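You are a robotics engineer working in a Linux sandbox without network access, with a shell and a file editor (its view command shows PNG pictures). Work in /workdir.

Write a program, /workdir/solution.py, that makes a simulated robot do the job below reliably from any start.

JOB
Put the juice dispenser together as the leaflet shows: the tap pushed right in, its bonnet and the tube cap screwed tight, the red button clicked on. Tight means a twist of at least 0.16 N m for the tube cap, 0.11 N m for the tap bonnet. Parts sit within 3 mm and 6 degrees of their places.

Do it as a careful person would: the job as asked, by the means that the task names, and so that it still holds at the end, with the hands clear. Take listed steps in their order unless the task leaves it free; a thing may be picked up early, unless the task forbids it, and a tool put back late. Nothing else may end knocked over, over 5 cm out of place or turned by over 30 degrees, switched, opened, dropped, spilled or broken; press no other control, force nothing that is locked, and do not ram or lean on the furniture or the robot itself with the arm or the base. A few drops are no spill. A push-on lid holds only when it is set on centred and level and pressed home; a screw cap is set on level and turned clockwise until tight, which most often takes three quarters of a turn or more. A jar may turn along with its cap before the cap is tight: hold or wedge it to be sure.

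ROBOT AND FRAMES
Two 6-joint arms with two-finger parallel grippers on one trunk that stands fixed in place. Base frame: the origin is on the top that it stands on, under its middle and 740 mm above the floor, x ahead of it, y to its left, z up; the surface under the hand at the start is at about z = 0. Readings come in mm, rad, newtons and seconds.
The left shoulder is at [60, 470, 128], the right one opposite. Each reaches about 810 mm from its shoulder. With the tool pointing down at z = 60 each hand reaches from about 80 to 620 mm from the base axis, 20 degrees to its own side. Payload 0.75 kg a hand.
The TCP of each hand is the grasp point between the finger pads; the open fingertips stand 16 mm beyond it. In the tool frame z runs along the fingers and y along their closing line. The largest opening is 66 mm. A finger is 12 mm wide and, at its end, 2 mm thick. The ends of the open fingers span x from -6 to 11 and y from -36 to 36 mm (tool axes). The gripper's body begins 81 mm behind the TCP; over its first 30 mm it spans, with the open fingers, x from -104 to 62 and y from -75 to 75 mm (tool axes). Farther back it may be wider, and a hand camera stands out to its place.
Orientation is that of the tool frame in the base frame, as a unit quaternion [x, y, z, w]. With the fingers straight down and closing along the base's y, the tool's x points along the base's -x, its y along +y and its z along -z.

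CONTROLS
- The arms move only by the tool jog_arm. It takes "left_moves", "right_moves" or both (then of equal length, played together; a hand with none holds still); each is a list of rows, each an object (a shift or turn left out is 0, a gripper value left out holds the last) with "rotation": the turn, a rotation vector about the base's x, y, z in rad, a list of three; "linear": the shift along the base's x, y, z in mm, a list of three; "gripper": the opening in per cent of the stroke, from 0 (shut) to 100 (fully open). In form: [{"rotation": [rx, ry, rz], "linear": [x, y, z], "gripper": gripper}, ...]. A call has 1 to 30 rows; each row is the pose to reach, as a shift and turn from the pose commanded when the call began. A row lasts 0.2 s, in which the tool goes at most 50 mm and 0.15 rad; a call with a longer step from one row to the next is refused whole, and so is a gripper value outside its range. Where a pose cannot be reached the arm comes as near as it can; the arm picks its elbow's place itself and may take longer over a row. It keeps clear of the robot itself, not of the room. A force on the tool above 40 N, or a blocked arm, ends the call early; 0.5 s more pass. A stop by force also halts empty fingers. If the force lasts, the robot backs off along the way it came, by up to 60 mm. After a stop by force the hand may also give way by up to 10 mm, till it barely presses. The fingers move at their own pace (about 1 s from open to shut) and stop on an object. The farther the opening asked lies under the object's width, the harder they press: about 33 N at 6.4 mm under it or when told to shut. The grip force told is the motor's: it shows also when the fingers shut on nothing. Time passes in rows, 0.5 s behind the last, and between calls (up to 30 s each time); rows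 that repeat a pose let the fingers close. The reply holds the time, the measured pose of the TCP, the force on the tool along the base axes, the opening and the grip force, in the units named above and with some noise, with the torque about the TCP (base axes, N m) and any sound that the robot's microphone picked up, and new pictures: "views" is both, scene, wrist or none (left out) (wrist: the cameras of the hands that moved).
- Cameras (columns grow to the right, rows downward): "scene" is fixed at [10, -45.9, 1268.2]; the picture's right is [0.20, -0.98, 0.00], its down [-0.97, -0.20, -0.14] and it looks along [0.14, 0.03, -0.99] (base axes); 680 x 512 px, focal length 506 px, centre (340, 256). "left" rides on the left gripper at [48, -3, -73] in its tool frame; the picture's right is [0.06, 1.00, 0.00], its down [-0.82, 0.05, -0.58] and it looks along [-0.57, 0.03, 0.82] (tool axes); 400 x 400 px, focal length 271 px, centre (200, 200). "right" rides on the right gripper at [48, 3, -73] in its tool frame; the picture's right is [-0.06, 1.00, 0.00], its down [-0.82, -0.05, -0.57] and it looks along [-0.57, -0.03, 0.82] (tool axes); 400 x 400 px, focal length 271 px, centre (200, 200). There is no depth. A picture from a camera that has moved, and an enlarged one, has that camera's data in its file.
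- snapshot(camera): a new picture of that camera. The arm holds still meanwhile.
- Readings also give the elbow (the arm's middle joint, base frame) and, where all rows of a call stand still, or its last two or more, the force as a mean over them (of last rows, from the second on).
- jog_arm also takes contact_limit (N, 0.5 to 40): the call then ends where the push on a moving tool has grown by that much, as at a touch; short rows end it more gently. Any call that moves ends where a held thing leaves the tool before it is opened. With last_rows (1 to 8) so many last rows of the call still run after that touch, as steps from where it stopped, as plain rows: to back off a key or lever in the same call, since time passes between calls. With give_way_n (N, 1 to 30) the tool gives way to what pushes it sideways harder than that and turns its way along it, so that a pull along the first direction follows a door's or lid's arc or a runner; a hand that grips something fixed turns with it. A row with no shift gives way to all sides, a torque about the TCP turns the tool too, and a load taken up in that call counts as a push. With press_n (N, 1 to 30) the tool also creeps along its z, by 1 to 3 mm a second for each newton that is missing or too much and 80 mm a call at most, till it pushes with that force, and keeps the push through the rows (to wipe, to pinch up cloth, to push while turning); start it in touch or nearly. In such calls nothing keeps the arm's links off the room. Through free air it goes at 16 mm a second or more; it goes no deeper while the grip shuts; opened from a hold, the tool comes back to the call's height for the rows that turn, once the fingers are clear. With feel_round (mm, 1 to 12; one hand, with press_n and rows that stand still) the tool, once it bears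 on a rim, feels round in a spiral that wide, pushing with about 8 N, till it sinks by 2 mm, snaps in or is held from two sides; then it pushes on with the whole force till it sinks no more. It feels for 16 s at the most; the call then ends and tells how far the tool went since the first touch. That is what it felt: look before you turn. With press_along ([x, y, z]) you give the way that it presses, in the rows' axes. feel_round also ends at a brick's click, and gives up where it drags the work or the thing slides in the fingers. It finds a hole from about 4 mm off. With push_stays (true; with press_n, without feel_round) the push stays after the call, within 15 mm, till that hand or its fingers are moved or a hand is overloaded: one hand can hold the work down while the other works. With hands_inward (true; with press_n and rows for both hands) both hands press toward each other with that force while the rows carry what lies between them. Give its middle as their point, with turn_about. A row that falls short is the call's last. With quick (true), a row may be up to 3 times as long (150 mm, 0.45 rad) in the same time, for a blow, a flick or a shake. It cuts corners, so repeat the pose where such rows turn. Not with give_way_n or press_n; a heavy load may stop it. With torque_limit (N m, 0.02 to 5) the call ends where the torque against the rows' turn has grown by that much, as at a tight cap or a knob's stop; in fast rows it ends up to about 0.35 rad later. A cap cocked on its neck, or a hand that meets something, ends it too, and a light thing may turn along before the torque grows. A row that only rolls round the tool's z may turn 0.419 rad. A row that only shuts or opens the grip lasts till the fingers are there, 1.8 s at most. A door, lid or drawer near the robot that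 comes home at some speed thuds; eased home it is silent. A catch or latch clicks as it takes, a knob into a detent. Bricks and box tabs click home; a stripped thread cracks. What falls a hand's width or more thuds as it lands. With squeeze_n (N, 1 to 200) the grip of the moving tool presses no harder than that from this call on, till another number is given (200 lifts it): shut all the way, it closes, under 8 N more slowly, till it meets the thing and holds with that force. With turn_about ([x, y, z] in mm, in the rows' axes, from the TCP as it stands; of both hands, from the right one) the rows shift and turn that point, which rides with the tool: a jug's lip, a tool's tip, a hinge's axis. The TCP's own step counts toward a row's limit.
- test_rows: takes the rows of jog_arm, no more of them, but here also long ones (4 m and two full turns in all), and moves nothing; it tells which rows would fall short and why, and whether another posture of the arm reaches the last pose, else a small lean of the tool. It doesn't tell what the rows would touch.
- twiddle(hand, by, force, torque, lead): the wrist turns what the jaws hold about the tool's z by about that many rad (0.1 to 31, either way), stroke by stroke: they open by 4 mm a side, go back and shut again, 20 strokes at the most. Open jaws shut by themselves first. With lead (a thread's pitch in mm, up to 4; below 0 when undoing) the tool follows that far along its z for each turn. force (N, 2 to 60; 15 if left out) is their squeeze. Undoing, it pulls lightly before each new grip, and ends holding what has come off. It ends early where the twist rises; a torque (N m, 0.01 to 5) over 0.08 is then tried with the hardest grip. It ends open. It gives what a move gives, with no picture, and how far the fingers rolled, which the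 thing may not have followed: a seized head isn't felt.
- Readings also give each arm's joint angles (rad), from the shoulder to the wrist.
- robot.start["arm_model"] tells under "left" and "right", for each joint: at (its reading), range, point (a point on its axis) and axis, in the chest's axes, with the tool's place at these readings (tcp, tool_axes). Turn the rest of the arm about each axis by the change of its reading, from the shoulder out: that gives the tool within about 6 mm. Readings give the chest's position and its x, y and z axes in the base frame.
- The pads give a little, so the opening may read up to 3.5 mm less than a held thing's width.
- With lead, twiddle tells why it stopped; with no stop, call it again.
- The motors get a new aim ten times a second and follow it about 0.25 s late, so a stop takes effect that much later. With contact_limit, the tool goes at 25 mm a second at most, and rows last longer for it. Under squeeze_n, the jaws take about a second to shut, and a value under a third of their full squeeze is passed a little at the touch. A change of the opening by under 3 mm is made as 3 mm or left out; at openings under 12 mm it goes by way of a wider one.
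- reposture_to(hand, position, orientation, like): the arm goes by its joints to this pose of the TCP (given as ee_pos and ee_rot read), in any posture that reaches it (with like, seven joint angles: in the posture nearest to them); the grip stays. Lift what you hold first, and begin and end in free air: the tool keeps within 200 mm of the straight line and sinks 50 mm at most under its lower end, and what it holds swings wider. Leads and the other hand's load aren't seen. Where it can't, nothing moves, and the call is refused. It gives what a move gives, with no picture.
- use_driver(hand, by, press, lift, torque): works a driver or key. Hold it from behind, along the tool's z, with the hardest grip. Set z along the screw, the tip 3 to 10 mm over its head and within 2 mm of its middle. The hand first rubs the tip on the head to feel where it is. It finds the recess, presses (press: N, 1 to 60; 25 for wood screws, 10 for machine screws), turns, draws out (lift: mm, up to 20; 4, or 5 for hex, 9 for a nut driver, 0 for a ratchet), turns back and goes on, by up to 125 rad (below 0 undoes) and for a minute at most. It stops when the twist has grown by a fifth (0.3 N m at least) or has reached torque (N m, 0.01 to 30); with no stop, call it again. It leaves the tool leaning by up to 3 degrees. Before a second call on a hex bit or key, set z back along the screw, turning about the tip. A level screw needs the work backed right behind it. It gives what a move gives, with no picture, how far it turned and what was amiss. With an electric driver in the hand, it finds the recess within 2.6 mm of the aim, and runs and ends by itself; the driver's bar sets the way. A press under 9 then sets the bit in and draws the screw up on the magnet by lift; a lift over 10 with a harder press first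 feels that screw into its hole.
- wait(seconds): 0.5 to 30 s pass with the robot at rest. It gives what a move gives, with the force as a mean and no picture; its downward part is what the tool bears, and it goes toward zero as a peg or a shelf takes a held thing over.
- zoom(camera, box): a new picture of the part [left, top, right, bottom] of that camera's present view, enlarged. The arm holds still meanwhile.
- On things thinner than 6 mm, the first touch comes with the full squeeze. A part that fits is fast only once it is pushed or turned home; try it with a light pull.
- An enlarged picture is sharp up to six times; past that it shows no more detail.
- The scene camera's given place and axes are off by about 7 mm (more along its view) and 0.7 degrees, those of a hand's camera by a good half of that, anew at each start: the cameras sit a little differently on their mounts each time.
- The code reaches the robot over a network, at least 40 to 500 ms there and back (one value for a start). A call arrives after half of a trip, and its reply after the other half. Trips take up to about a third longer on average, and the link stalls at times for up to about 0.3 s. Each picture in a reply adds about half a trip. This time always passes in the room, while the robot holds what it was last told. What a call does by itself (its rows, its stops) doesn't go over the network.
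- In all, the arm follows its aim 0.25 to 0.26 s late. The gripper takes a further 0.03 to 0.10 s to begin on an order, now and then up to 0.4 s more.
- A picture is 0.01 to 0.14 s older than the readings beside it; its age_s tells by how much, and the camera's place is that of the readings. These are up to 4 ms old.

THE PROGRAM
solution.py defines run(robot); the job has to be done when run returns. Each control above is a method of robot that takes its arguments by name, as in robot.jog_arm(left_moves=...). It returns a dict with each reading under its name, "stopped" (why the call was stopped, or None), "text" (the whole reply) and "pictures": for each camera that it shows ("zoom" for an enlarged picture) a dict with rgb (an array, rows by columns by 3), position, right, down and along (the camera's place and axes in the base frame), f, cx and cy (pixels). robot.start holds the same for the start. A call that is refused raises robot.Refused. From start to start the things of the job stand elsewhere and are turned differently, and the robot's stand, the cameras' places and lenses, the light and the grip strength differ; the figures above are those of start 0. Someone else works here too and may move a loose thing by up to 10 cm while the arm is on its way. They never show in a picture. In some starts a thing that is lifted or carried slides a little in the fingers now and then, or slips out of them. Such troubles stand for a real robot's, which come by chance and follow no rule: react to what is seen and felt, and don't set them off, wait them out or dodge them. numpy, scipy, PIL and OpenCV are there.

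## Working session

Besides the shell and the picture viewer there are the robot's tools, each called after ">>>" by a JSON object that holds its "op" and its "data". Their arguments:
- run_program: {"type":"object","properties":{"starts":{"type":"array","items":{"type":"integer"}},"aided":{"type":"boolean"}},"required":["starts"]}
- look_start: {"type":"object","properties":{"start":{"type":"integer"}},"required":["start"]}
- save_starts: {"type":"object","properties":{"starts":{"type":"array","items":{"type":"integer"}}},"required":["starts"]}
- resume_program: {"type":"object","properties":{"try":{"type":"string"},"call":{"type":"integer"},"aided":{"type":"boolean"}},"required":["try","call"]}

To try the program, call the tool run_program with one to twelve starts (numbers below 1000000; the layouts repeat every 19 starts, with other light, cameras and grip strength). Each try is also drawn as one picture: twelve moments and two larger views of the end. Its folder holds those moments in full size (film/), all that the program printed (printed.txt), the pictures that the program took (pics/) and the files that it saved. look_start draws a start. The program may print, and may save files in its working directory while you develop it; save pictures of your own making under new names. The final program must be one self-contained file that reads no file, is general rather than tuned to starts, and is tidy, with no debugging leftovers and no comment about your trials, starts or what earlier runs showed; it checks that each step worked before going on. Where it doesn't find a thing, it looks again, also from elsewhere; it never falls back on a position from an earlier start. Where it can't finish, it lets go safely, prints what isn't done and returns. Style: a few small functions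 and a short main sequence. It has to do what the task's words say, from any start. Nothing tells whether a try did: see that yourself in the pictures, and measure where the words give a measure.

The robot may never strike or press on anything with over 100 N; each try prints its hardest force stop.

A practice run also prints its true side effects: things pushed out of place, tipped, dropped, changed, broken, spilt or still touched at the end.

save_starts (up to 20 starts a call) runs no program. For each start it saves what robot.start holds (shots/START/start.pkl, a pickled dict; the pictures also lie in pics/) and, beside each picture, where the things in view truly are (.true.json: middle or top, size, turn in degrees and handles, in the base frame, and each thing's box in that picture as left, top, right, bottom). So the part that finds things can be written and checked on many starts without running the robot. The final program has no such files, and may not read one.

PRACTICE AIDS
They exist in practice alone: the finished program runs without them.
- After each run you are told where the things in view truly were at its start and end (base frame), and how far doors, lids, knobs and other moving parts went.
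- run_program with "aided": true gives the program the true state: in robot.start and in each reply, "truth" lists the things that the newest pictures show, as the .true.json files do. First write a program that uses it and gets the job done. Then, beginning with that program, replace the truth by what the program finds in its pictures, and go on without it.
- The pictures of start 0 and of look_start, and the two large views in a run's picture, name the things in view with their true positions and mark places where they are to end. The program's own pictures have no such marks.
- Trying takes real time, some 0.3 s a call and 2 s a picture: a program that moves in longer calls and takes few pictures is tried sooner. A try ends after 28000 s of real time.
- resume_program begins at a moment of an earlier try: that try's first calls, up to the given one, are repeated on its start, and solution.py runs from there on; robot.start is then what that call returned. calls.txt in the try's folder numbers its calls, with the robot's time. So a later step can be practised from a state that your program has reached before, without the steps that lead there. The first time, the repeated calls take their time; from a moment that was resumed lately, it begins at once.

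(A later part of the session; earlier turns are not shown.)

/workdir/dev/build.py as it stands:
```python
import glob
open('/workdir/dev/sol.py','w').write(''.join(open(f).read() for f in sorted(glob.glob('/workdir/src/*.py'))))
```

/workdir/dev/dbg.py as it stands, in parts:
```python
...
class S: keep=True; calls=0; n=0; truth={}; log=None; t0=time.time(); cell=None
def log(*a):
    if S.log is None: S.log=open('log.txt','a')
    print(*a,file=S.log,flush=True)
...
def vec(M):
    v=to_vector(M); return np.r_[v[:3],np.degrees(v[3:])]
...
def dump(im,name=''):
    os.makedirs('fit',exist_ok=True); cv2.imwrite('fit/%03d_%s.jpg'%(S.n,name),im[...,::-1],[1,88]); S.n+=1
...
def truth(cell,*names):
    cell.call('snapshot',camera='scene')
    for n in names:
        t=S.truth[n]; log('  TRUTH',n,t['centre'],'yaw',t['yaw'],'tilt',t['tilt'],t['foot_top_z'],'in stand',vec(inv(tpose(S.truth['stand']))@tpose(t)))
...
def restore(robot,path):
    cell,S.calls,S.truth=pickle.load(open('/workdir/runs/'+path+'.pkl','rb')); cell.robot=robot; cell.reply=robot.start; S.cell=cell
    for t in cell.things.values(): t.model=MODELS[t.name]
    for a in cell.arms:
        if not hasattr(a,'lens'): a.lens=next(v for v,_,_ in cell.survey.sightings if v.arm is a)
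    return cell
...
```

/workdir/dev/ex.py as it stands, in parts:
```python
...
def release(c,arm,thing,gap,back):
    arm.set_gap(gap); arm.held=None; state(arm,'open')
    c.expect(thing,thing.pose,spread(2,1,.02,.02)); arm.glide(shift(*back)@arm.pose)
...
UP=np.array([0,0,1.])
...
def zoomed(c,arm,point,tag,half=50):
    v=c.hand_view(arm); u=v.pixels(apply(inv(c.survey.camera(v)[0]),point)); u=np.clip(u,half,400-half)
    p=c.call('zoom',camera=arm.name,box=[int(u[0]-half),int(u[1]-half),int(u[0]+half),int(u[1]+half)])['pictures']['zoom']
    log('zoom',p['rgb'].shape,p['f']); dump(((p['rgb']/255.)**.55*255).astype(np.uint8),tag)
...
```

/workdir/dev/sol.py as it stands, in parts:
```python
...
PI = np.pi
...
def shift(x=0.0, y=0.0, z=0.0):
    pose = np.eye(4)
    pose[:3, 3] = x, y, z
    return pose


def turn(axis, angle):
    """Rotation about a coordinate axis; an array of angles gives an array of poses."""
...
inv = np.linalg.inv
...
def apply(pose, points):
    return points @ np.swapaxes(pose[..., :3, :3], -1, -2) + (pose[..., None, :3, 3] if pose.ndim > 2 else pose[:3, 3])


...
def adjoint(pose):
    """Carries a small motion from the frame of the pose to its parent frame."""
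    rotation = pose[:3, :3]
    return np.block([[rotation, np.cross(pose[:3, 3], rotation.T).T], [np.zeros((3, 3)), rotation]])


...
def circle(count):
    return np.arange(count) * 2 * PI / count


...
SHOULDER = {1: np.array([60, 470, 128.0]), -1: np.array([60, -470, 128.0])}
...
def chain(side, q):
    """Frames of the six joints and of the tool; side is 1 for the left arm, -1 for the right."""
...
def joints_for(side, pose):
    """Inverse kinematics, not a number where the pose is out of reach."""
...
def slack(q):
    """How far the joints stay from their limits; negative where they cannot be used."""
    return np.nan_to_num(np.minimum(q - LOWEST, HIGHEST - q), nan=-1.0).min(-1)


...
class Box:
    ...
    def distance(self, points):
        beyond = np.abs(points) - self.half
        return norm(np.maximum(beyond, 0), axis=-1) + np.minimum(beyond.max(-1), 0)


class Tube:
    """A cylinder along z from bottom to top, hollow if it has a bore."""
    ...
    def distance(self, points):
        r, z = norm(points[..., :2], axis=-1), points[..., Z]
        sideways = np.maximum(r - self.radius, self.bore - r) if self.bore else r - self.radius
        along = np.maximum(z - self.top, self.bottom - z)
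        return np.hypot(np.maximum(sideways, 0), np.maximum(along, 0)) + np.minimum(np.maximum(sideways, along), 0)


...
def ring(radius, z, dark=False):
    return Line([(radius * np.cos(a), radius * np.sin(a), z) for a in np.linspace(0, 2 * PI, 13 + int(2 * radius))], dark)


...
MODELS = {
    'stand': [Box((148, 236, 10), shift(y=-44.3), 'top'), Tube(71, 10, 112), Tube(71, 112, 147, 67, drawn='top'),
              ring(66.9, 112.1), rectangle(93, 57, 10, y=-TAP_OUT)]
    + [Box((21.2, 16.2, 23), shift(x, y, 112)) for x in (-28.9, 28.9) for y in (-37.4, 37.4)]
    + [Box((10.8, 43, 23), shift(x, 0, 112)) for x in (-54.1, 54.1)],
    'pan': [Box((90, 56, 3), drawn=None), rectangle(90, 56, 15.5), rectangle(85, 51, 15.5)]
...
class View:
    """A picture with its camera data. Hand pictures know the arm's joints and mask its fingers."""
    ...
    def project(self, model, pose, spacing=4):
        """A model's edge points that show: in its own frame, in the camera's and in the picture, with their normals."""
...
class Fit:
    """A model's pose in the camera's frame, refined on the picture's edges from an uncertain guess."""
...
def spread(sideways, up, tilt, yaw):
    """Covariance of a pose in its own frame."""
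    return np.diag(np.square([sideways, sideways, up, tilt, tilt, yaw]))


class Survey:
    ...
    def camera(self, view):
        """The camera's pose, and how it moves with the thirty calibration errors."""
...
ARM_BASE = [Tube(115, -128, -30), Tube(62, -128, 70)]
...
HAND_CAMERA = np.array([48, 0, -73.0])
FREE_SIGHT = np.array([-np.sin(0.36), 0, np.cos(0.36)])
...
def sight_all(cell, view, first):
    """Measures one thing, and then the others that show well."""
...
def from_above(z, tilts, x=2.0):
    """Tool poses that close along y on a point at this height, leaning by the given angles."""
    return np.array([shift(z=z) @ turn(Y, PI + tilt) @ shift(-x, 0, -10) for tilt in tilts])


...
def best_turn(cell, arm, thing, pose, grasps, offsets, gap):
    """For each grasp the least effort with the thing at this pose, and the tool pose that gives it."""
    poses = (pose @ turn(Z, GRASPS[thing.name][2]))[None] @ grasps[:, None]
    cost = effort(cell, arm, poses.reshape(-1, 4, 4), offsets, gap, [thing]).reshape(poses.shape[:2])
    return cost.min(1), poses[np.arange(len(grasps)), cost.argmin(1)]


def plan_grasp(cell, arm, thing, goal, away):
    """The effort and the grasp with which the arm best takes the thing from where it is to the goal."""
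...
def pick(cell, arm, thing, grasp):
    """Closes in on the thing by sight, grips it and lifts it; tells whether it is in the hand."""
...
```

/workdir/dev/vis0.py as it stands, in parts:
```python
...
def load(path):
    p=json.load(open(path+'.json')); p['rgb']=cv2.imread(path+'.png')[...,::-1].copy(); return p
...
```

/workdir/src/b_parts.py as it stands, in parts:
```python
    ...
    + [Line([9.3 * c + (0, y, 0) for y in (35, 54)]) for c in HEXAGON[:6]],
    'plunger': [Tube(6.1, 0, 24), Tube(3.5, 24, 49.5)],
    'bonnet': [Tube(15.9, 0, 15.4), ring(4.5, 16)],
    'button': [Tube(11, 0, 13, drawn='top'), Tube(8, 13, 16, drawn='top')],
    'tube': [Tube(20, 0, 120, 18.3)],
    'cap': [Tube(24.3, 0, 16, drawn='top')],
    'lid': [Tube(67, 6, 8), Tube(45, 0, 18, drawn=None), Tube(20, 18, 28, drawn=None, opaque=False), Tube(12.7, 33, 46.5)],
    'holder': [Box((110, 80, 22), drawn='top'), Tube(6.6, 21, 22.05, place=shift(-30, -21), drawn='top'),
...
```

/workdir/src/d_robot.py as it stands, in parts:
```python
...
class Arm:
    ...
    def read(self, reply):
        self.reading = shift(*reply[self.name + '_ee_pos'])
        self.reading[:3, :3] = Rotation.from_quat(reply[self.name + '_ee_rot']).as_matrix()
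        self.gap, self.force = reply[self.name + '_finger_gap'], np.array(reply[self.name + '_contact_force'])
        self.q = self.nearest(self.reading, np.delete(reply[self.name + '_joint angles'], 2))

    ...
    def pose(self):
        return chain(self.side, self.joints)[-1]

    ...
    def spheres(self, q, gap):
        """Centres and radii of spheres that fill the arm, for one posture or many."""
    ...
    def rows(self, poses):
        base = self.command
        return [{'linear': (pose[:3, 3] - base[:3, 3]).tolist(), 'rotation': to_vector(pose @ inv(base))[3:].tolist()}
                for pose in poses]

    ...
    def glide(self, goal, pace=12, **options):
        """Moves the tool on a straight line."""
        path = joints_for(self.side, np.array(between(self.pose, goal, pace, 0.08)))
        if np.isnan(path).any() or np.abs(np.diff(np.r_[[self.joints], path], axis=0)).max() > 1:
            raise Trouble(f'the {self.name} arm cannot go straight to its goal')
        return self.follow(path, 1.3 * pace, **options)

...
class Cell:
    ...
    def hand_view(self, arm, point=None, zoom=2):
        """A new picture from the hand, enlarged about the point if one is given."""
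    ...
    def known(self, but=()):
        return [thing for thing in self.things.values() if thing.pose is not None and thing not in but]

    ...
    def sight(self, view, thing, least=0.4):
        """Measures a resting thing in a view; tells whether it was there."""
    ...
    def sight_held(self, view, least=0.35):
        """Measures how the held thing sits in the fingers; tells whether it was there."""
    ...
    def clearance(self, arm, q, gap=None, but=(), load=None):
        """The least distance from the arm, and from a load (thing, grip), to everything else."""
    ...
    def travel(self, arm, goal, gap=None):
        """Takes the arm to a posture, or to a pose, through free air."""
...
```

```bash
cd /workdir; cat runs/033_start16/log.txt | cut -c1-620
```

```text
up right at [144.4  -2.5 207.1]  F [-2.1 -8.6 -3.7] M [0.16, -0.07, 0.01] gap 31.0
  TRUTH bonnet [142.0, 0.0, 196.0] yaw -9.0 tilt 1 [188.0, 205.0] in stand [  -2.1 -119.7  188.     0.     0.    94. ]
  TRUTH plunger [141.0, -2.0, 173.0] yaw 170.0 tilt 1 [148.0, 198.0] in stand [   0.1 -120.2  148.     0.     0.   -87. ]
  #395 t=656 jog_arm {'press_n': 4, 'feel_round': 4} STOP: None | the right tool went since the first touch: [-2.6, 1.9, 0.1]
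felt right at [142.5   2.4 204.4]  F [ 0.8 -9.   6.6] M [0.11, 0.03, 0.08] gap 31.0
5]
left_elbow: [141.9, 351.0, 398.0]
right_ee_pos: [137.1, 3.0, 204.4]
right_ee_rot: [-0.074, 0.997, 0.022, 0.005]
right_contact_force: [0.8, -9.0, 6.6]
right_mean force: [-0.05, 0.3, 7.67]
right_moment: [0.11, 0.03, 0.08]
right_finger_gap: 31.0
right_gripper_force: 32.9
right_joint angles: [1.408, 0.398, 0.0, 1.1, 0.0, 1.599, 1.26]
right_elbow: [88.1, -301.1, 382.0]
right joints allow a turn about the tool's z of: [1.745, -4.189]
the right tool went since the first touch: [-2.6, 1.9, 0.1]
chest position: [0.1, -0.0, 127.9]
chest axes: [[1.0, 0.0, 0.0001], [0.0, 1.0, 0.0], [-0.0001, 0.0, 1.0]]
  TRUTH bonnet [140.0, 5.0, 194.0] yaw -10.0 tilt 2 [185.0, 203.0] in stand [  -6.5 -122.8  186.     0.     0.    93. ]
  TRUTH plunger [139.0, 1.0, 172.0] yaw 166.0 tilt 7 [147.0, 198.0] in stand [  -2.4 -122.9  147.    -0.    -0.   -91. ]
  TRUTH tap [162.0, -6.0, 150.0] yaw -104.0 tilt 2 [122.0, 179.0] in stand [  -1.1 -120.9  154.3    0.     0.    -1. ]
  TRUTH tank [248.0, -26.0, 195.0] yaw -104.0 tilt 0 [135.0, 255.0] in stand [ -0.4   0.7 135.    0.    0.   -1. ]
zoom (400, 400, 3) 774.2
CHECKPOINT felt call 398
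```

```bash
cd /workdir; cat > solution.py <<'E'
import sys; sys.path.insert(0,'/workdir/dev')
from ex import *
def aim(c,arm,point,lo,hi,dist):
    rnd=c.random; n=6000
    P=turn(Z,rnd.uniform(-PI,PI,n))@turn(Y,rnd.uniform(0,1.3,n))@turn(Z,rnd.uniform(-PI,PI,n))@turn(Y,PI)
    P[:,:3,3]=point-np.einsum('nij,nj->ni',P[:,:3,:3],HAND_CAMERA+rnd.uniform(*dist,(n,1))*FREE_SIGHT)
    s=np.degrees(np.arccos(-(P[:,2,:3]@FREE_SIGHT))); q=joints_for(arm.side,P); ok=(slack(q)>.1)&(s>lo)&(s<hi); q,P=q[ok],P[ok]; ok=c.clearance(arm,q,66)>35; q,P=q[ok],P[ok]
    eye=apply(P,HAND_CAMERA[None])[:,0]; free=np.ones(len(q),bool)
    for k in np.linspace(.25,1,12):
        pts=point+k*(eye-point)
        for t in c.known(): free&=distance(t.model,t.pose,pts)>25
    q=q[free]; c.travel(arm,q[norm(q-arm.joints,axis=1).argmin()],66)
def run(robot):
    c=restore(robot,'010_start16/cal'); T=c.things; L,R=c.arms; out=[]
    for n,z,zoom in(('bonnet',8,6),('plunger',45,6),('button',8,6),('tap',0,4),('lid',20,2.2),('cap',8,5),('tube',60,2.5)):
        t=T[n]
        for lo,hi in((0,15),(50,62)):
            try: aim(c,R,t.pose[:3,3]+(0,0,z),lo,hi,(240,290))
            except Exception as e: log(n,'no view',e); continue
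            sight_all(c,c.hand_view(R),t)
            v=c.hand_view(R,t.pose[:3,3]+(0,0,z if n!='plunger' else 30),zoom); c.sight(v,t); out.append((n,v,t.pose))
    pickle.dump([dict(name=n,rgb=v.rgb,f=v.f,centre=v.centre,camera=c.survey.camera(v)[0],pose=p,truth=S.truth[n]) for n,v,p in out],open('dims.pkl','wb'))
    # undersides
    for n in('button','bonnet','cap'):
        t=T[n]; G=from_above(9,[0],0); cost,P=best_turn(c,R,t,t.pose,G,[shift(z=60)],60); g=inv(t.pose)@P[0]; home=t.pose
        log(pick(c,R,t,g))
        show=shift(330,-60,330)@turn(X,-PI/2)@turn(Z,PI/2)
        cands=show@turn(Z,circle(12)); q=joints_for(-1,cands); c.travel(R,q[slack(q).argmax()])
        rnd=c.random; m=3000
        P=turn(X,PI/2)@turn(Z,rnd.uniform(-PI,PI,m))@turn(Y,rnd.uniform(0,.7,m))@turn(Z,rnd.uniform(-PI,PI,m))
        P[:,:3,3]=t.pose[:3,3]-np.einsum('nij,nj->ni',P[:,:3,:3],HAND_CAMERA+170*FREE_SIGHT)
        q=joints_for(1,P); ok=slack(q)>.1; q,P=q[ok],P[ok]; ok=c.clearance(L,q,66)>15; q,P=q[ok],P[ok]
        ang=np.degrees(np.arccos((P[:,:3,:3]@FREE_SIGHT)@t.pose[:3,2]))
        for want in 0,28:
            c.travel(L,q[np.abs(ang-want).argmin()],66); zoomed(c,L,t.pose[:3,3],n+'_under',50 if n=='cap' else 36)
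        c.travel(R,shift(z=40)@home@inv(R.grip)); R.glide(shift(z=1)@home@inv(R.grip)); release(c,R,t,60,UP*50)
E
```

```text
(no output)
```

>>> {"op": "resume_program", "data": {"try": "runs/010_start16", "call": 29, "aided": true}}

```text
start 16: the program crashed; ended at 151 s after 40 calls; force stops 0; side effects: none; picture: runs/034_start16/film.png
truly, at the start (base frame, mm): dispenser stand middle [215.0, -18.0, 74.0], turned -103.0 degrees; drip pan middle [481.0, 12.0, 8.0], turned -77.0 degrees; drip grid middle [195.0, 154.0, 11.0], turned 150.0 degrees; cooling block middle [174.0, 347.0, 11.0], turned -171.0 degrees; juice tank middle [375.0, 314.0, 60.0], turned -27.0 degrees; tap body middle [367.0, -488.0, 12.0], turned 29.0 degrees; valve plunger middle [135.0, -342.0, 35.0], turned -112.0 degrees; ice tube middle [467.0, -103.0, 60.0], turned -118.0 degrees; tank lid middle [360.0, -320.0, 24.0], turned -101.0 degrees; tap bonnet middle [168.0, -184.0, 8.0], turned 80.0 degrees; tap button middle [185.0, -425.0, 8.0], turned -87.0 degrees; tube cap middle [336.0, -194.0, 8.0], turned -1.0 degrees; tap holder middle [167.0, -317.0, 14.0], turned -112.0 degrees; leaflet middle [565.0, -388.0, 133.0], turned -90.0 degrees
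truly, at the end (base frame, mm): dispenser stand middle [215.0, -18.0, 74.0], turned -103.0 degrees; drip pan middle [481.0, 12.0, 8.0], turned -77.0 degrees; drip grid middle [195.0, 154.0, 11.0], turned 150.0 degrees; cooling block middle [174.0, 347.0, 11.0], turned -171.0 degrees; juice tank middle [375.0, 314.0, 60.0], turned -27.0 degrees; tap body middle [367.0, -488.0, 12.0], turned 29.0 degrees; valve plunger middle [135.0, -342.0, 35.0], turned -112.0 degrees; ice tube middle [467.0, -103.0, 60.0], turned -118.0 degrees; tank lid middle [360.0, -320.0, 24.0], turned -101.0 degrees; tap bonnet middle [168.0, -184.0, 8.0], turned 80.0 degrees; tap button middle [185.0, -425.0, 8.0], turned -87.0 degrees; tube cap middle [336.0, -194.0, 8.0], turned -1.0 degrees; tap holder middle [167.0, -317.0, 14.0], turned -112.0 degrees; leaflet middle [565.0, -388.0, 133.0], turned -90.0 degrees
Traceback (most recent call last):
  File "solution.py", line 26, in run
    log(pick(c,R,t,g))
        ~~~~^^^^^^^^^
  File "/workdir/dev/sol.py", line 935, in pick
    cell.travel(arm, shift(z=60) @ thing.pose @ grasp, opening(thing))
    ~~~~~~~~~~~^^^^^^^^^^^^^^^^^^^^^^^^^^^^^^^^^^^^^^^^^^^^^^^^^^^^^^^
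  File "/workdir/dev/sol.py", line 815, in travel
    raise Trouble(f'the {arm.name} arm was stopped: {stopped}')
sol.Trouble: the right arm was stopped: out of reach
```

```bash
cd /workdir; cat runs/034_start16/log.txt | cut -c1-160 | grep -v "stand\|holder"; ls runs/034_start16/fit | grep under
```

```text
  fit 0 right bonnet score 0.75 n 68 surprise 0.5 moved [ 0.1 -4.   0.1  0.  -0.   0. ] vs truth [-1.1 -1.8  0.1  0.  -0.   0. ]
  fit 1 right bonnet score 0.53 n 318 surprise 0.9 moved [-0.   0.3 -0.   0.1 -0.3 -0. ] vs truth [-1.1 -1.4 -0.   0.1 -0.3 -0. ]
  fit 2 right bonnet score 0.63 n 68 surprise 0.5 moved [-0.  -0.5 -0.   0.  -0.  -0. ] vs truth [-1.2 -2.  -0.   0.1 -0.1 -0. ]
  fit 3 right bonnet score 0.25 n 330 surprise 0.9 moved [ 0.1  0.2  0.4  0.1 -0.3  0. ] vs truth [-1.3 -1.4  0.4  0.1 -0.3  0. ]
  fit 4 right plunger score 0.61 n 42 surprise 0.3 moved [-0.4  2.2 -0.1  0.   0.  -0. ] vs truth [ 0.9  0.3 -0.1  0.   0.  -0. ]
  fit 5 right plunger score 0.52 n 182 surprise 0.9 moved [ 0.   0.6  0.2 -0.2 -0.2  0. ] vs truth [ 0.9  0.8  0.2 -0.2 -0.2  0. ]
  fit 6 right plunger score 0.69 n 44 surprise 0.2 moved [-0.2  0.1  0.1  0.   0.  -0. ] vs truth [ 0.7  0.6  0.1 -0.  -0.  -0. ]
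  fit 7 right plunger score 0.52 n 204 surprise 0.6 moved [-0.1  0.3 -0.3  0.1  0.1 -0. ] vs truth [ 0.8  1.  -0.3  0.1  0.1 -0. ]
  fit 8 right button score 0.85 n 33 surprise 0.3 moved [ 2.   0.5 -0.   0.   0.  -0. ] vs truth [ 2.8  0.5 -0.   0.   0.  -0. ]
  fit 9 right button score 0.79 n 208 surprise 0.3 moved [-0.3 -0.   0.1 -0.1  0.   0. ] vs truth [ 2.5  0.4  0.1 -0.1  0.   0. ]
  fit 10 right button score 0.63 n 34 surprise 0.5 moved [ 0.1  0.3 -0.4  0.  -0.  -0. ] vs truth [ 2.8  0.7 -0.4  0.  -0.  -0. ]
  fit 11 right button score 0.56 n 213 surprise 0.6 moved [ 0.   0.2 -0.2  0.   0.2 -0. ] vs truth [ 2.7  0.6 -0.2 -0.   0.2 -0. ]
  fit 12 right tap score 0.63 n 147 surprise 0.7 moved [ 0.  -2.1  4.1 -1.5 -0.   0. ] vs truth [ 0.  -1.2  2.7 -1.5 -0.   0. ]
  fit 13 right tap score 0.49 n 505 surprise 1.6 moved [ 0.  -0.4 -0.6  0.7  0.2  0.1] vs truth [ 0.  -1.6  2.1 -0.8  0.2  0.1]
  fit 14 right tap score 0.62 n 141 surprise 0.6 moved [-0.2  0.2 -0.2 -0.2  0.   0.1] vs truth [-0.2 -1.3  2.2 -1.1  0.   0.1]
  fit 15 right tap score 0.57 n 515 surprise 2.1 moved [-0.3 -0.2 -0.2 -0.1  0.3  0.5] vs truth [-0.3 -1.6  2.1 -1.1  0.3  0.6]
  fit 16 right lid score 0.78 n 154 surprise 0.6 moved [1.2 0.8 0.5 0.  0.1 0. ] vs truth [2.1 1.1 0.5 0.  0.1 0. ]
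  fit 17 right lid score 0.75 n 337 surprise 2.1 moved [-0.1  0.   0.4 -0.3  0.6 -0. ] vs truth [ 2.   1.1  0.4 -0.3  0.6 -0. ]
  fit 18 right lid score 0.69 n 168 surprise 1.7 moved [-1.  -0.   1.4  0.1  0.3  0. ] vs truth [1.3 1.2 1.5 0.  0.4 0. ]
  fit 19 right lid score 0.56 n 371 surprise 1.7 moved [-0.6 -0.1  1.3  0.1  0.3  0. ] vs truth [1.3 1.2 1.5 0.1 0.5 0. ]
  fit 20 right cap score 0.77 n 46 surprise 1.0 moved [ 0.5 -1.5 -0.1 -0.  -0.  -0. ] vs truth [ 1.5 -2.  -0.1 -0.   0.  -0. ]
  fit 21 right cap score 0.44 n 234 surprise 0.7 moved [ 0.3 -0.5 -0.1 -0.1  0.1 -0. ] vs truth [ 1.7 -2.1 -0.1 -0.1  0.1 -0. ]
  fit 22 right cap score 0.90 n 42 surprise 0.7 moved [-0.6 -0.2 -0.3 -0.   0.   0. ] vs truth [ 0.9 -2.  -0.4 -0.1  0.   0. ]
  fit 23 right cap score 0.50 n 216 surprise 1.3 moved [-0.5  0.  -0.   0.3 -0.2  0.1] vs truth [ 0.8 -1.8 -0.1  0.3 -0.2  0.1]
tube no view attempt to get argmin of an empty sequence
  fit 24 right tube score 0.60 n 113 surprise 0.7 moved [ 1.1  3.8 -0.1  0.1 -0.1 -0. ] vs truth [ 0.2  1.7 -0.1  0.1 -0.1 -0. ]
  fit 25 right tube score 0.66 n 284 surprise 0.9 moved [ 0.9  0.4  0.2  0.2 -0.1  0. ] vs truth [ 0.9  1.8  0.2  0.2 -0.2  0. ]
  #69 t=150 jog_arm {} STOP: None | right hand out of reach, approached as far as the arm can: row 25 (row 25: the arm would meet the robot's body; short by 10.
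```

```bash
cd /workdir; tail -2 runs/034_start16/log.txt | cut -c1-900; tail -2 runs/034_start16/calls.txt | cut -c1-400; cat > dev/dims.py <<'E'
from dbg import *
import sys
D=pickle.load(open('/workdir/runs/034_start16/dims.pkl','rb')); ims=[]
for i in eval(sys.argv[1]):
    d=D[i]; v=View(dict(rgb=d['rgb'],f=d['f'],cx=d['centre'][0]+.5,cy=d['centre'][1]+.5,right=[1,0,0],down=[0,1,0],along=[0,0,1],position=[0,0,0]))
    g=inv(d['camera'])@d['pose']; m=MODELS[d['name']]
    c=adjoint(inv(d['pose'])@shift(*d['pose'][:3,3])); fit=Fit(v,m,g,c@spread(1,.3,.004,.02)@c.T,5)
    print(i,d['name'],fit.score,vec(d['camera']@fit.pose),'mm/px %.3f'%(g[2,3]/d['f']))
    s=int(sys.argv[2]) if len(sys.argv)>2 else 650
    im=cv2.resize(((v.rgb/255.)**.6*255).astype(np.uint8),(s,s),interpolation=cv2.INTER_CUBIC)
    for u in v.project(m,fit.pose,7)[2]: u=(u+.5)*s/400-.5; cv2.circle(im,(int(u[0]*8),int(u[1]*8)),7,(0,255,0),-1,cv2.LINE_AA,3)
    ims.append(im)
k=3 if len(ims)>4 else 2
while len(ims)%k: ims.append(ims[0]*0)
cv2.imwrite('/workdir/pics/a.png',np.vstack([np.hstack(ims[i:i+k]) for i in range(0,len(ims),k)])[...,::-1])
E
cd dev; python3 dims.py "[0,2,4,1,3,5]"
```

```text
  fit 25 right tube score 0.66 n 284 surprise 0.9 moved [ 0.9  0.4  0.2  0.2 -0.1  0. ] vs truth [ 0.9  1.8  0.2  0.2 -0.2  0. ]
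  #69 t=150 jog_arm {} STOP: None | right hand out of reach, approached as far as the arm can: row 25 (row 25: the arm would meet the robot's body; short by 10.0 mm and 0.07 rad)
68 144.2 s zoom
69 150.4 s jog_arm
0 bonnet 0.46721489927969884 [ 168.7 -185.1    0.     0.3   -0.4   80. ] mm/px 0.149
2 plunger 0.4997336758530228 [ 135.1 -343.    10.    -0.3   -0.  -112. ] mm/px 0.182
4 button 0.7485169743949228 [ 185.5 -427.2    0.    -0.1    0.1  -87. ] mm/px 0.173
1 bonnet 0.17881605571137077 [ 168.8 -185.5   -0.     0.1   -0.1   80. ] mm/px 0.154
3 plunger 0.420562257776183 [ 135.  -343.1    9.8   -0.     0.  -112. ] mm/px 0.166
5 button 0.4856736238949447 [ 185.7 -427.5   -0.2    0.1    0.1  -87. ] mm/px 0.158
```

View /workdir/pics/a.png

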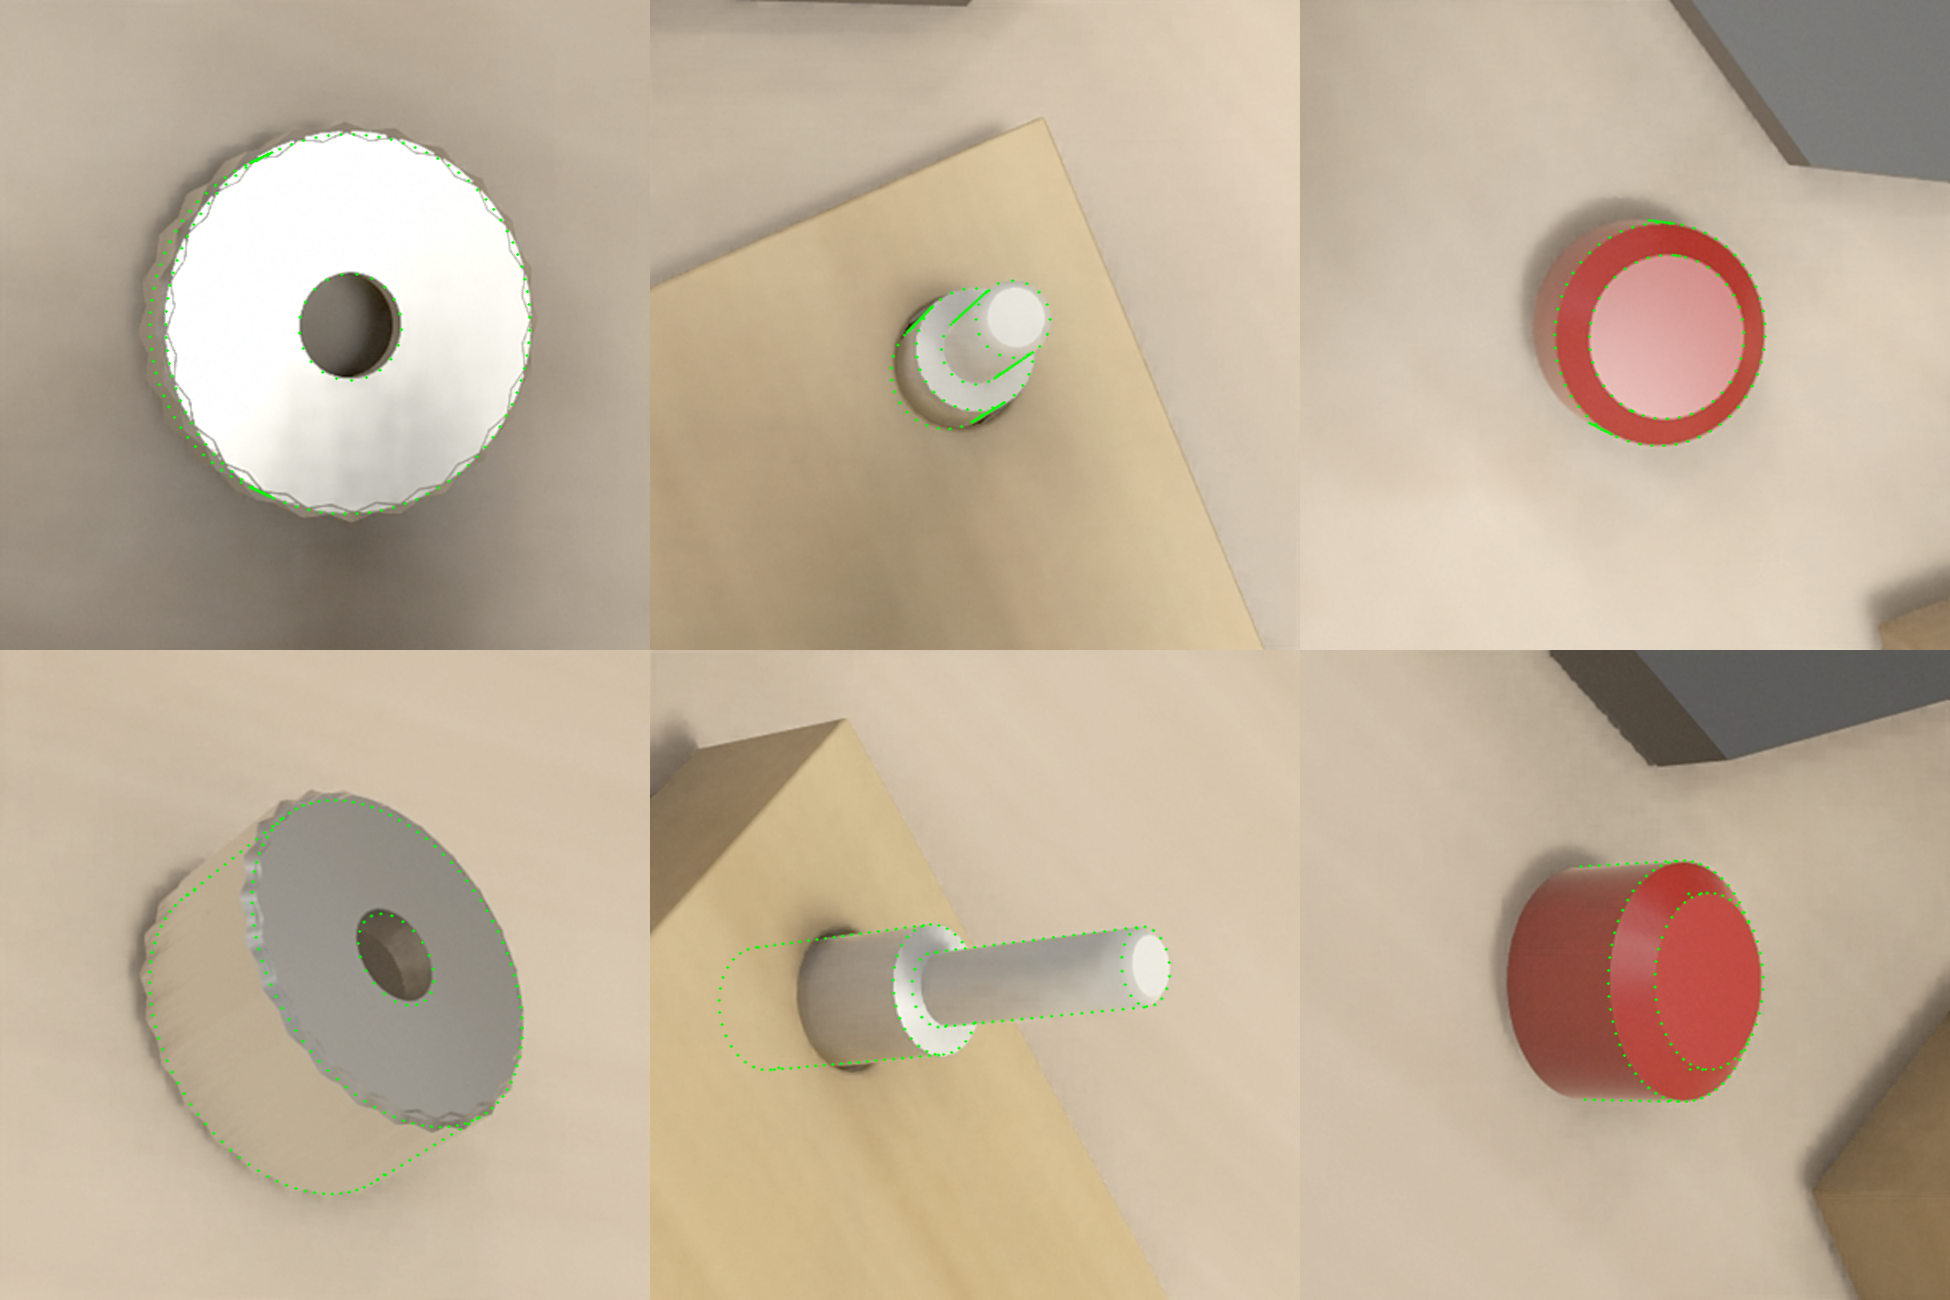

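```bash
cd /workdir/dev; python3 dims.py "[6,8,10,7,9,11]"
```

```text
6 tap 0.48687384482279383 [ 349.5 -504.5   12.    47.3   80.9  -46.8] mm/px 0.253
8 lid 0.779150939488866 [ 360.7 -321.7    0.4    0.4    0.7 -101. ] mm/px 0.471
10 cap 0.44985630761104883 [ 337.4 -195.9   -0.1   -0.1    0.1   -1. ] mm/px 0.189
7 tap 0.6001237903871861 [ 349.5 -504.7   12.3   47.3   80.9  -46.2] mm/px 0.248
9 lid 0.528242262388899 [ 360.9 -320.7    1.5    0.2    0.1 -101. ] mm/px 0.471
11 cap 0.5019998638853599 [ 336.6 -195.8   -0.1    0.3   -0.2   -1. ] mm/px 0.204
```

View /workdir/pics/a.png

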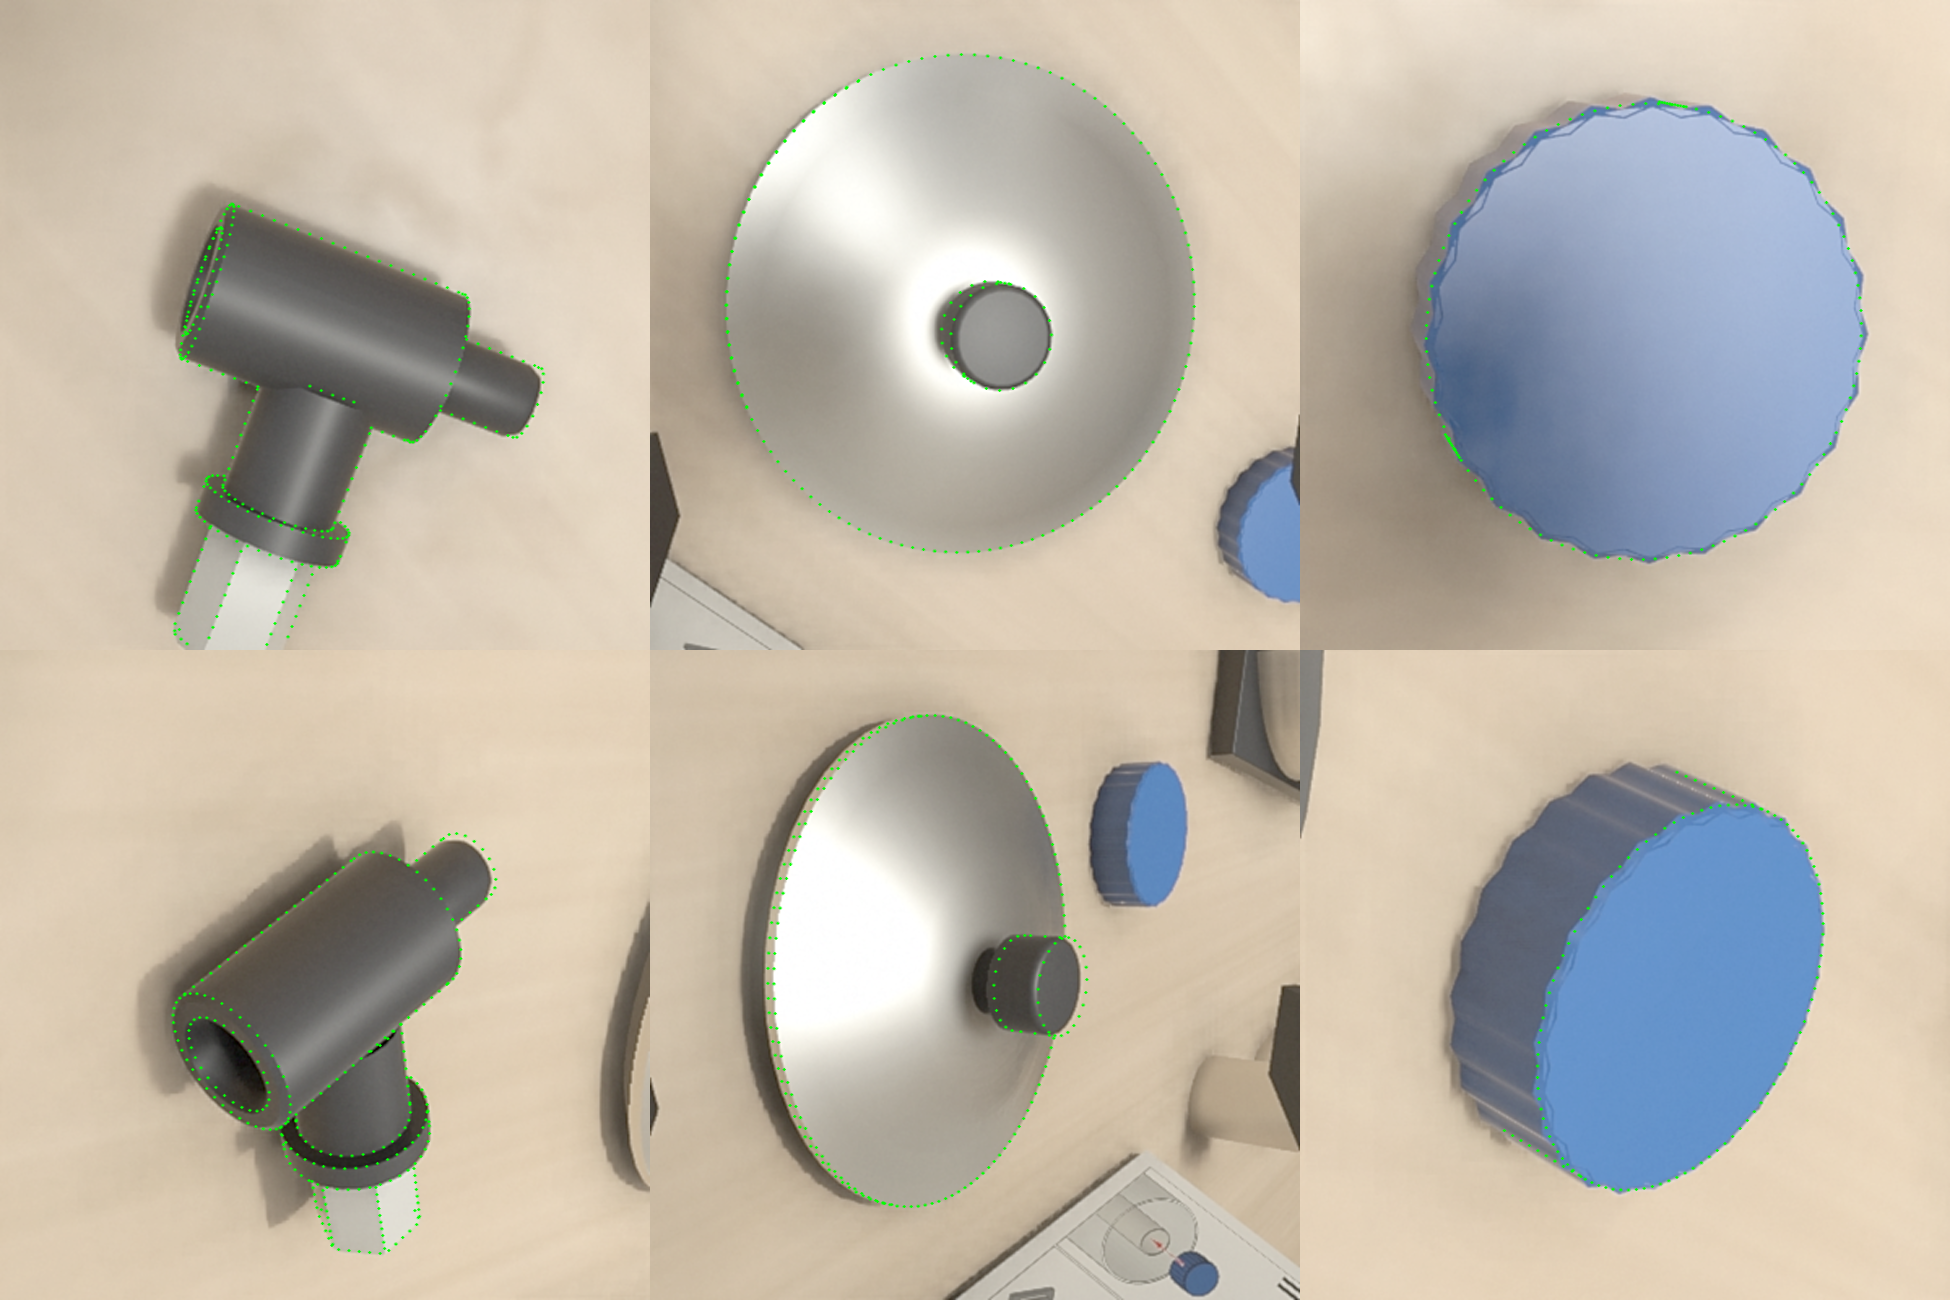

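```bash
cd /workdir; python3 - <<'E'
p='/workdir/src/b_parts.py'; s=open(p).read()
s=s.replace("[Tube(6.1, 0, 24), Tube(3.5, 24, 49.5)]","[Tube(6.1, 0, 24), Tube(3.5, 24, 49.4), ring(2.8, 50.2)]")
s=s.replace("[Tube(15.9, 0, 15.4), ring(4.5, 16)]","[Tube(16.2, 0, 15.3), ring(4.3, 16)]")
s=s.replace("[Tube(11, 0, 13, drawn='top'), Tube(8, 13, 16, drawn='top')]","[Tube(11, 0, 13), Tube(8, 13, 16, drawn='top')]")
s=s.replace("'cap': [Tube(24.3, 0, 16, drawn='top')]","'cap': [Tube(24.15, 0, 15.8)]")
s=s.replace("[Tube(67, 6, 8), Tube(45, 0, 18, drawn=None), Tube(20, 18, 28, drawn=None, opaque=False), Tube(12.7, 33, 46.5)]","[Tube(67, 7.8, 10), Tube(45, 0, 18, drawn=None), Tube(20, 18, 28, drawn=None, opaque=False), Tube(12.7, 32.5, 46.2)]")
open(p,'w').write(s)
E
cd dev; python3 build.py; cd ..; cat > solution.py <<'E'
import sys; sys.path.insert(0,'/workdir/dev')
from ex import *
def run(robot):
    c=restore(robot,'010_start16/cal'); T=c.things; L,R=c.arms; out=[]; rnd=np.random.default_rng(0)
    t=time.time()
    for k in range(260):
        arm=R if k%4 else L
        while 1:
            a=rnd.uniform(-.7,2.4)*-arm.side; r=rnd.uniform(85,230); z=rnd.choice([18,18,50,90,150])
            P=shift(*(SHOULDER[arm.side][:2]+r*np.array([np.cos(a),np.sin(a)])),z)@turn(Z,rnd.uniform(-PI,PI))@turn(Y,PI+rnd.choice([0,0,.3,-.3]))
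            q=joints_for(arm.side,P)
            if slack(q)>-.05: break
        up=q.copy(); 
        hi=shift(z=120)@P; qh=joints_for(arm.side,hi)
        if slack(qh)<-.05: qh=q
        path=list(chain(arm.side,np.r_[np.linspace(arm.q,qh,6)[1:],np.linspace(qh,q,3)[1:]])[-1])
        try: txt=robot.test_rows(**{arm.name+'_moves':arm.rows(path)})['text']
        except robot.Refused as e: txt='REFUSED %s'%e
        out.append((arm.side,P,q,txt))
    pickle.dump(out,open('self.pkl','wb')); log(time.time()-t)
E
```

```text
(no output)
```

>>> {"op": "resume_program", "data": {"try": "runs/010_start16", "call": 29, "aided": true}}

```text
start 16: the program ran to its end; ended at 182 s after 260 calls; force stops 0; side effects: none; picture: runs/035_start16/film.png
truly, at the start (base frame, mm): dispenser stand middle [215.0, -18.0, 74.0], turned -103.0 degrees; drip pan middle [481.0, 12.0, 8.0], turned -77.0 degrees; drip grid middle [195.0, 154.0, 11.0], turned 150.0 degrees; cooling block middle [174.0, 347.0, 11.0], turned -171.0 degrees; juice tank middle [375.0, 314.0, 60.0], turned -27.0 degrees; tap body middle [367.0, -488.0, 12.0], turned 29.0 degrees; valve plunger middle [135.0, -342.0, 35.0], turned -112.0 degrees; ice tube middle [467.0, -103.0, 60.0], turned -118.0 degrees; tank lid middle [360.0, -320.0, 24.0], turned -101.0 degrees; tap bonnet middle [168.0, -184.0, 8.0], turned 80.0 degrees; tap button middle [185.0, -425.0, 8.0], turned -87.0 degrees; tube cap middle [336.0, -194.0, 8.0], turned -1.0 degrees; tap holder middle [167.0, -317.0, 14.0], turned -112.0 degrees; leaflet middle [565.0, -388.0, 133.0], turned -90.0 degrees
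truly, at the end (base frame, mm): dispenser stand middle [215.0, -18.0, 74.0], turned -103.0 degrees; drip pan middle [481.0, 12.0, 8.0], turned -77.0 degrees; drip grid middle [195.0, 154.0, 11.0], turned 150.0 degrees; cooling block middle [174.0, 347.0, 11.0], turned -171.0 degrees; juice tank middle [375.0, 314.0, 60.0], turned -27.0 degrees; tap body middle [367.0, -488.0, 12.0], turned 29.0 degrees; valve plunger middle [135.0, -342.0, 35.0], turned -112.0 degrees; ice tube middle [467.0, -103.0, 60.0], turned -118.0 degrees; tank lid middle [360.0, -320.0, 24.0], turned -101.0 degrees; tap bonnet middle [168.0, -184.0, 8.0], turned 80.0 degrees; tap button middle [185.0, -425.0, 8.0], turned -87.0 degrees; tube cap middle [336.0, -194.0, 8.0], turned -1.0 degrees; tap holder middle [167.0, -317.0, 14.0], turned -112.0 degrees; leaflet middle [565.0, -388.0, 133.0], turned -90.0 degrees
```

```bash
cd /workdir/dev; cat ../runs/035_start16/log.txt; python3 - <<'E'
from dbg import *
import collections,re
D=pickle.load(open('/workdir/runs/035_start16/self.pkl','rb'))
C=collections.Counter(re.sub(r'[-\d.]+','N',t)[:260] for _,_,_,t in D)
for t,n in C.most_common(12): print(n,t)
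E
```

```text
76.08386611938477
148 every row is in reach
20 right hand would fall short: row N, N (row N: the arm would meet the robot's body; short by N mm and N rad; no clear posture reaches the last pose from here)
19 right hand would fall short: row N (row N: the arm would meet the robot's body; short by N mm and N rad; no clear posture reaches the last pose from here)
17 right hand would fall short: row N (row N: the arm would meet the robot's body; short by N mm and N rad; no clear posture reaches the last pose from here; it does with the tool turned by [N, N, N] rad about the base axes)
9 right hand would fall short: row N, N, N (row N: joint N at its end (N is at the shoulder); short by N mm and N rad; another posture of the arm reaches the last pose)
8 left hand would fall short: row N (row N: the arm would meet the robot's body; short by N mm and N rad; no clear posture reaches the last pose from here)
7 left hand would fall short: row N, N (row N: the arm would meet the robot's body; short by N mm and N rad; no clear posture reaches the last pose from here)
7 left hand would fall short: row N (row N: the arm would meet the robot's body; short by N mm and N rad; no clear posture reaches the last pose from here; it does with the tool turned by [N, N, N] rad about the base axes)
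7 right hand would fall short: row N, N, N, N (row N: joint N at its end (N is at the shoulder); short by N mm and N rad; another posture of the arm reaches the last pose)
4 right hand would fall short: row N, N, N (row N: joint N at its end (N is at the shoulder); short by N mm and N rad; no clear posture reaches the last pose from here)
3 right hand would fall short: row N, N, N, N (row N: joint N at its end (N is at the shoulder); short by N mm and N rad; no clear posture reaches the last pose from here)
2 left hand would fall short: row N, N, N (row N: joint N at its end (N is at the shoulder); short by N mm and N rad; no clear posture reaches the last pose from here; it does with the tool turned by [N, N, N] rad about the base axes)
```

```bash
cd /workdir/dev; cat > self1.py <<'E'
from dbg import *
import collections,re
from scipy.optimize import differential_evolution
D=pickle.load(open('/workdir/runs/035_start16/self.pkl','rb'))
c,_,_=pickle.load(open('/workdir/runs/010_start16/cal.pkl','rb'))
rows=[]
for side,P,q,t in D:
    if 'joint' in t: continue
    arm=c.left if side==1 else c.right
    ce,ra=arm.spheres(q,66); ce=ce-SHOULDER[side]; ce=ce[:-14]; ra=ra[:-14]
    bad='meet' in t
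    rows.append((bad,np.hypot(ce[:,0],ce[:,1]),ce[:,2]+128,ra,np.min(distance(ARM_BASE,np.eye(4),ce)-ra),P,q,side,t))
print('current model: bad with room>0:',sorted(round(r[4]) for r in rows if r[0] and r[4]>0))
print('good with room<0:',sorted(round(r[4]) for r in rows if not r[0] and r[4]<0))
def room(p,r,z,ra):
    d=np.inf
    for R_,top in((p[0],p[1]),(p[2],p[3])):
        s,a=r-R_,z-top; d=np.minimum(d,np.hypot(np.maximum(s,0),np.maximum(a,0))+np.minimum(np.maximum(s,a),0)-ra)
    return d.min()
def cost(p): return sum(max(0,room(p,*r[1:4])*(1 if r[0] else -1)+2) for r in rows)
res=differential_evolution(cost,[(50,140),(0,120),(30,130),(80,330)],seed=0,maxiter=40,popsize=12); print(res.x,res.fun)
for r in rows:
    d=room(res.x,*r[1:4])
    if (d>0)==r[0]: print(r[0],round(d),r[7],r[5][:3,3]-SHOULDER[r[7]]*(1,1,0),r[6].round(2),r[8][70:130])
E
python3 self1.py
```

```text
current model: bad with room>0: []
good with room<0: [-23, -20, -18, -14, -14, -13, -13, -12, -10, -8, -7, -7, -6, -6, -5, -5, -3, -3, -3, -2, -2, -2, -2, -1, -1, -1]
[109.3  77.6  33.  131.5] 13.96382700751819
False -4 -1 [ 63.  115.6  90. ] [ 0.6 -0.8  2.7  0.3  1.2  1.5] 
True 3 -1 [  8.8 118.2  90. ] [ 1.5 -0.8  2.7  0.   1.2 -0.1] t's body; short by 10.0 mm and 0.0 rad; no clear posture rea
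False -1 -1 [  3.5 166.6  18. ] [ 1.6 -0.3  2.7  0.   0.8 -0.6] 
```

```bash
cd /workdir; sed -i 's/^ARM_BASE = .*/ARM_BASE = [Tube(111, -128, -46), Tube(50, -128, 50)]/' src/d_robot.py; cd dev; python3 build.py; sed -i 's/^res=diff/exit()\nres=diff/' self1.py; python3 self1.py; cd ..; cat > solution.py <<'E'
import sys; sys.path.insert(0,'/workdir/dev')
from ex import *
def run(robot):
    c=restore(robot,'010_start16/cal'); T=c.things; L,R=c.arms; out=[]
    for n in('button','bonnet','cap'):
        t=T[n]; cost,g=plan_grasp(c,R,t,t.pose,UP*30); log(cost,vec(g)); home=t.pose
        log(pick(c,R,t,g)); c.sight_held(c.hand_view(R,t.pose[:3,3],2.5))
        show=shift(330,-60,330)@turn(X,PI/2)
        cands=show@turn(Z,circle(12))@inv(R.grip); q=joints_for(-1,cands); c.travel(R,q[slack(q).argmax()])
        rnd=c.random; m=3000
        P=turn(X,PI/2)@turn(Z,rnd.uniform(-PI,PI,m))@turn(Y,rnd.uniform(0,.9,m))@turn(Z,rnd.uniform(-PI,PI,m))
        P[:,:3,3]=t.pose[:3,3]-np.einsum('nij,nj->ni',P[:,:3,:3],HAND_CAMERA+170*FREE_SIGHT)
        q=joints_for(1,P); ok=slack(q)>.1; q,P=q[ok],P[ok]; ok=c.clearance(L,q,66)>15; q,P=q[ok],P[ok]
        ang=np.degrees(np.arccos((P[:,:3,:3]@FREE_SIGHT)@t.pose[:3,2]))
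        for want in 0,30:
            c.travel(L,q[np.abs(ang-want).argmin()],66); zoomed(c,L,t.pose[:3,3],n+'_under',55 if n=='cap' else 40)
        c.travel(R,shift(z=40)@home@inv(R.grip)); R.glide(shift(z=1)@home@inv(R.grip)); release(c,R,t,60,UP*50)
E
```

```text
current model: bad with room>0: [0]
good with room<0: [-9, -7, -5, -3, -2, -1]
```

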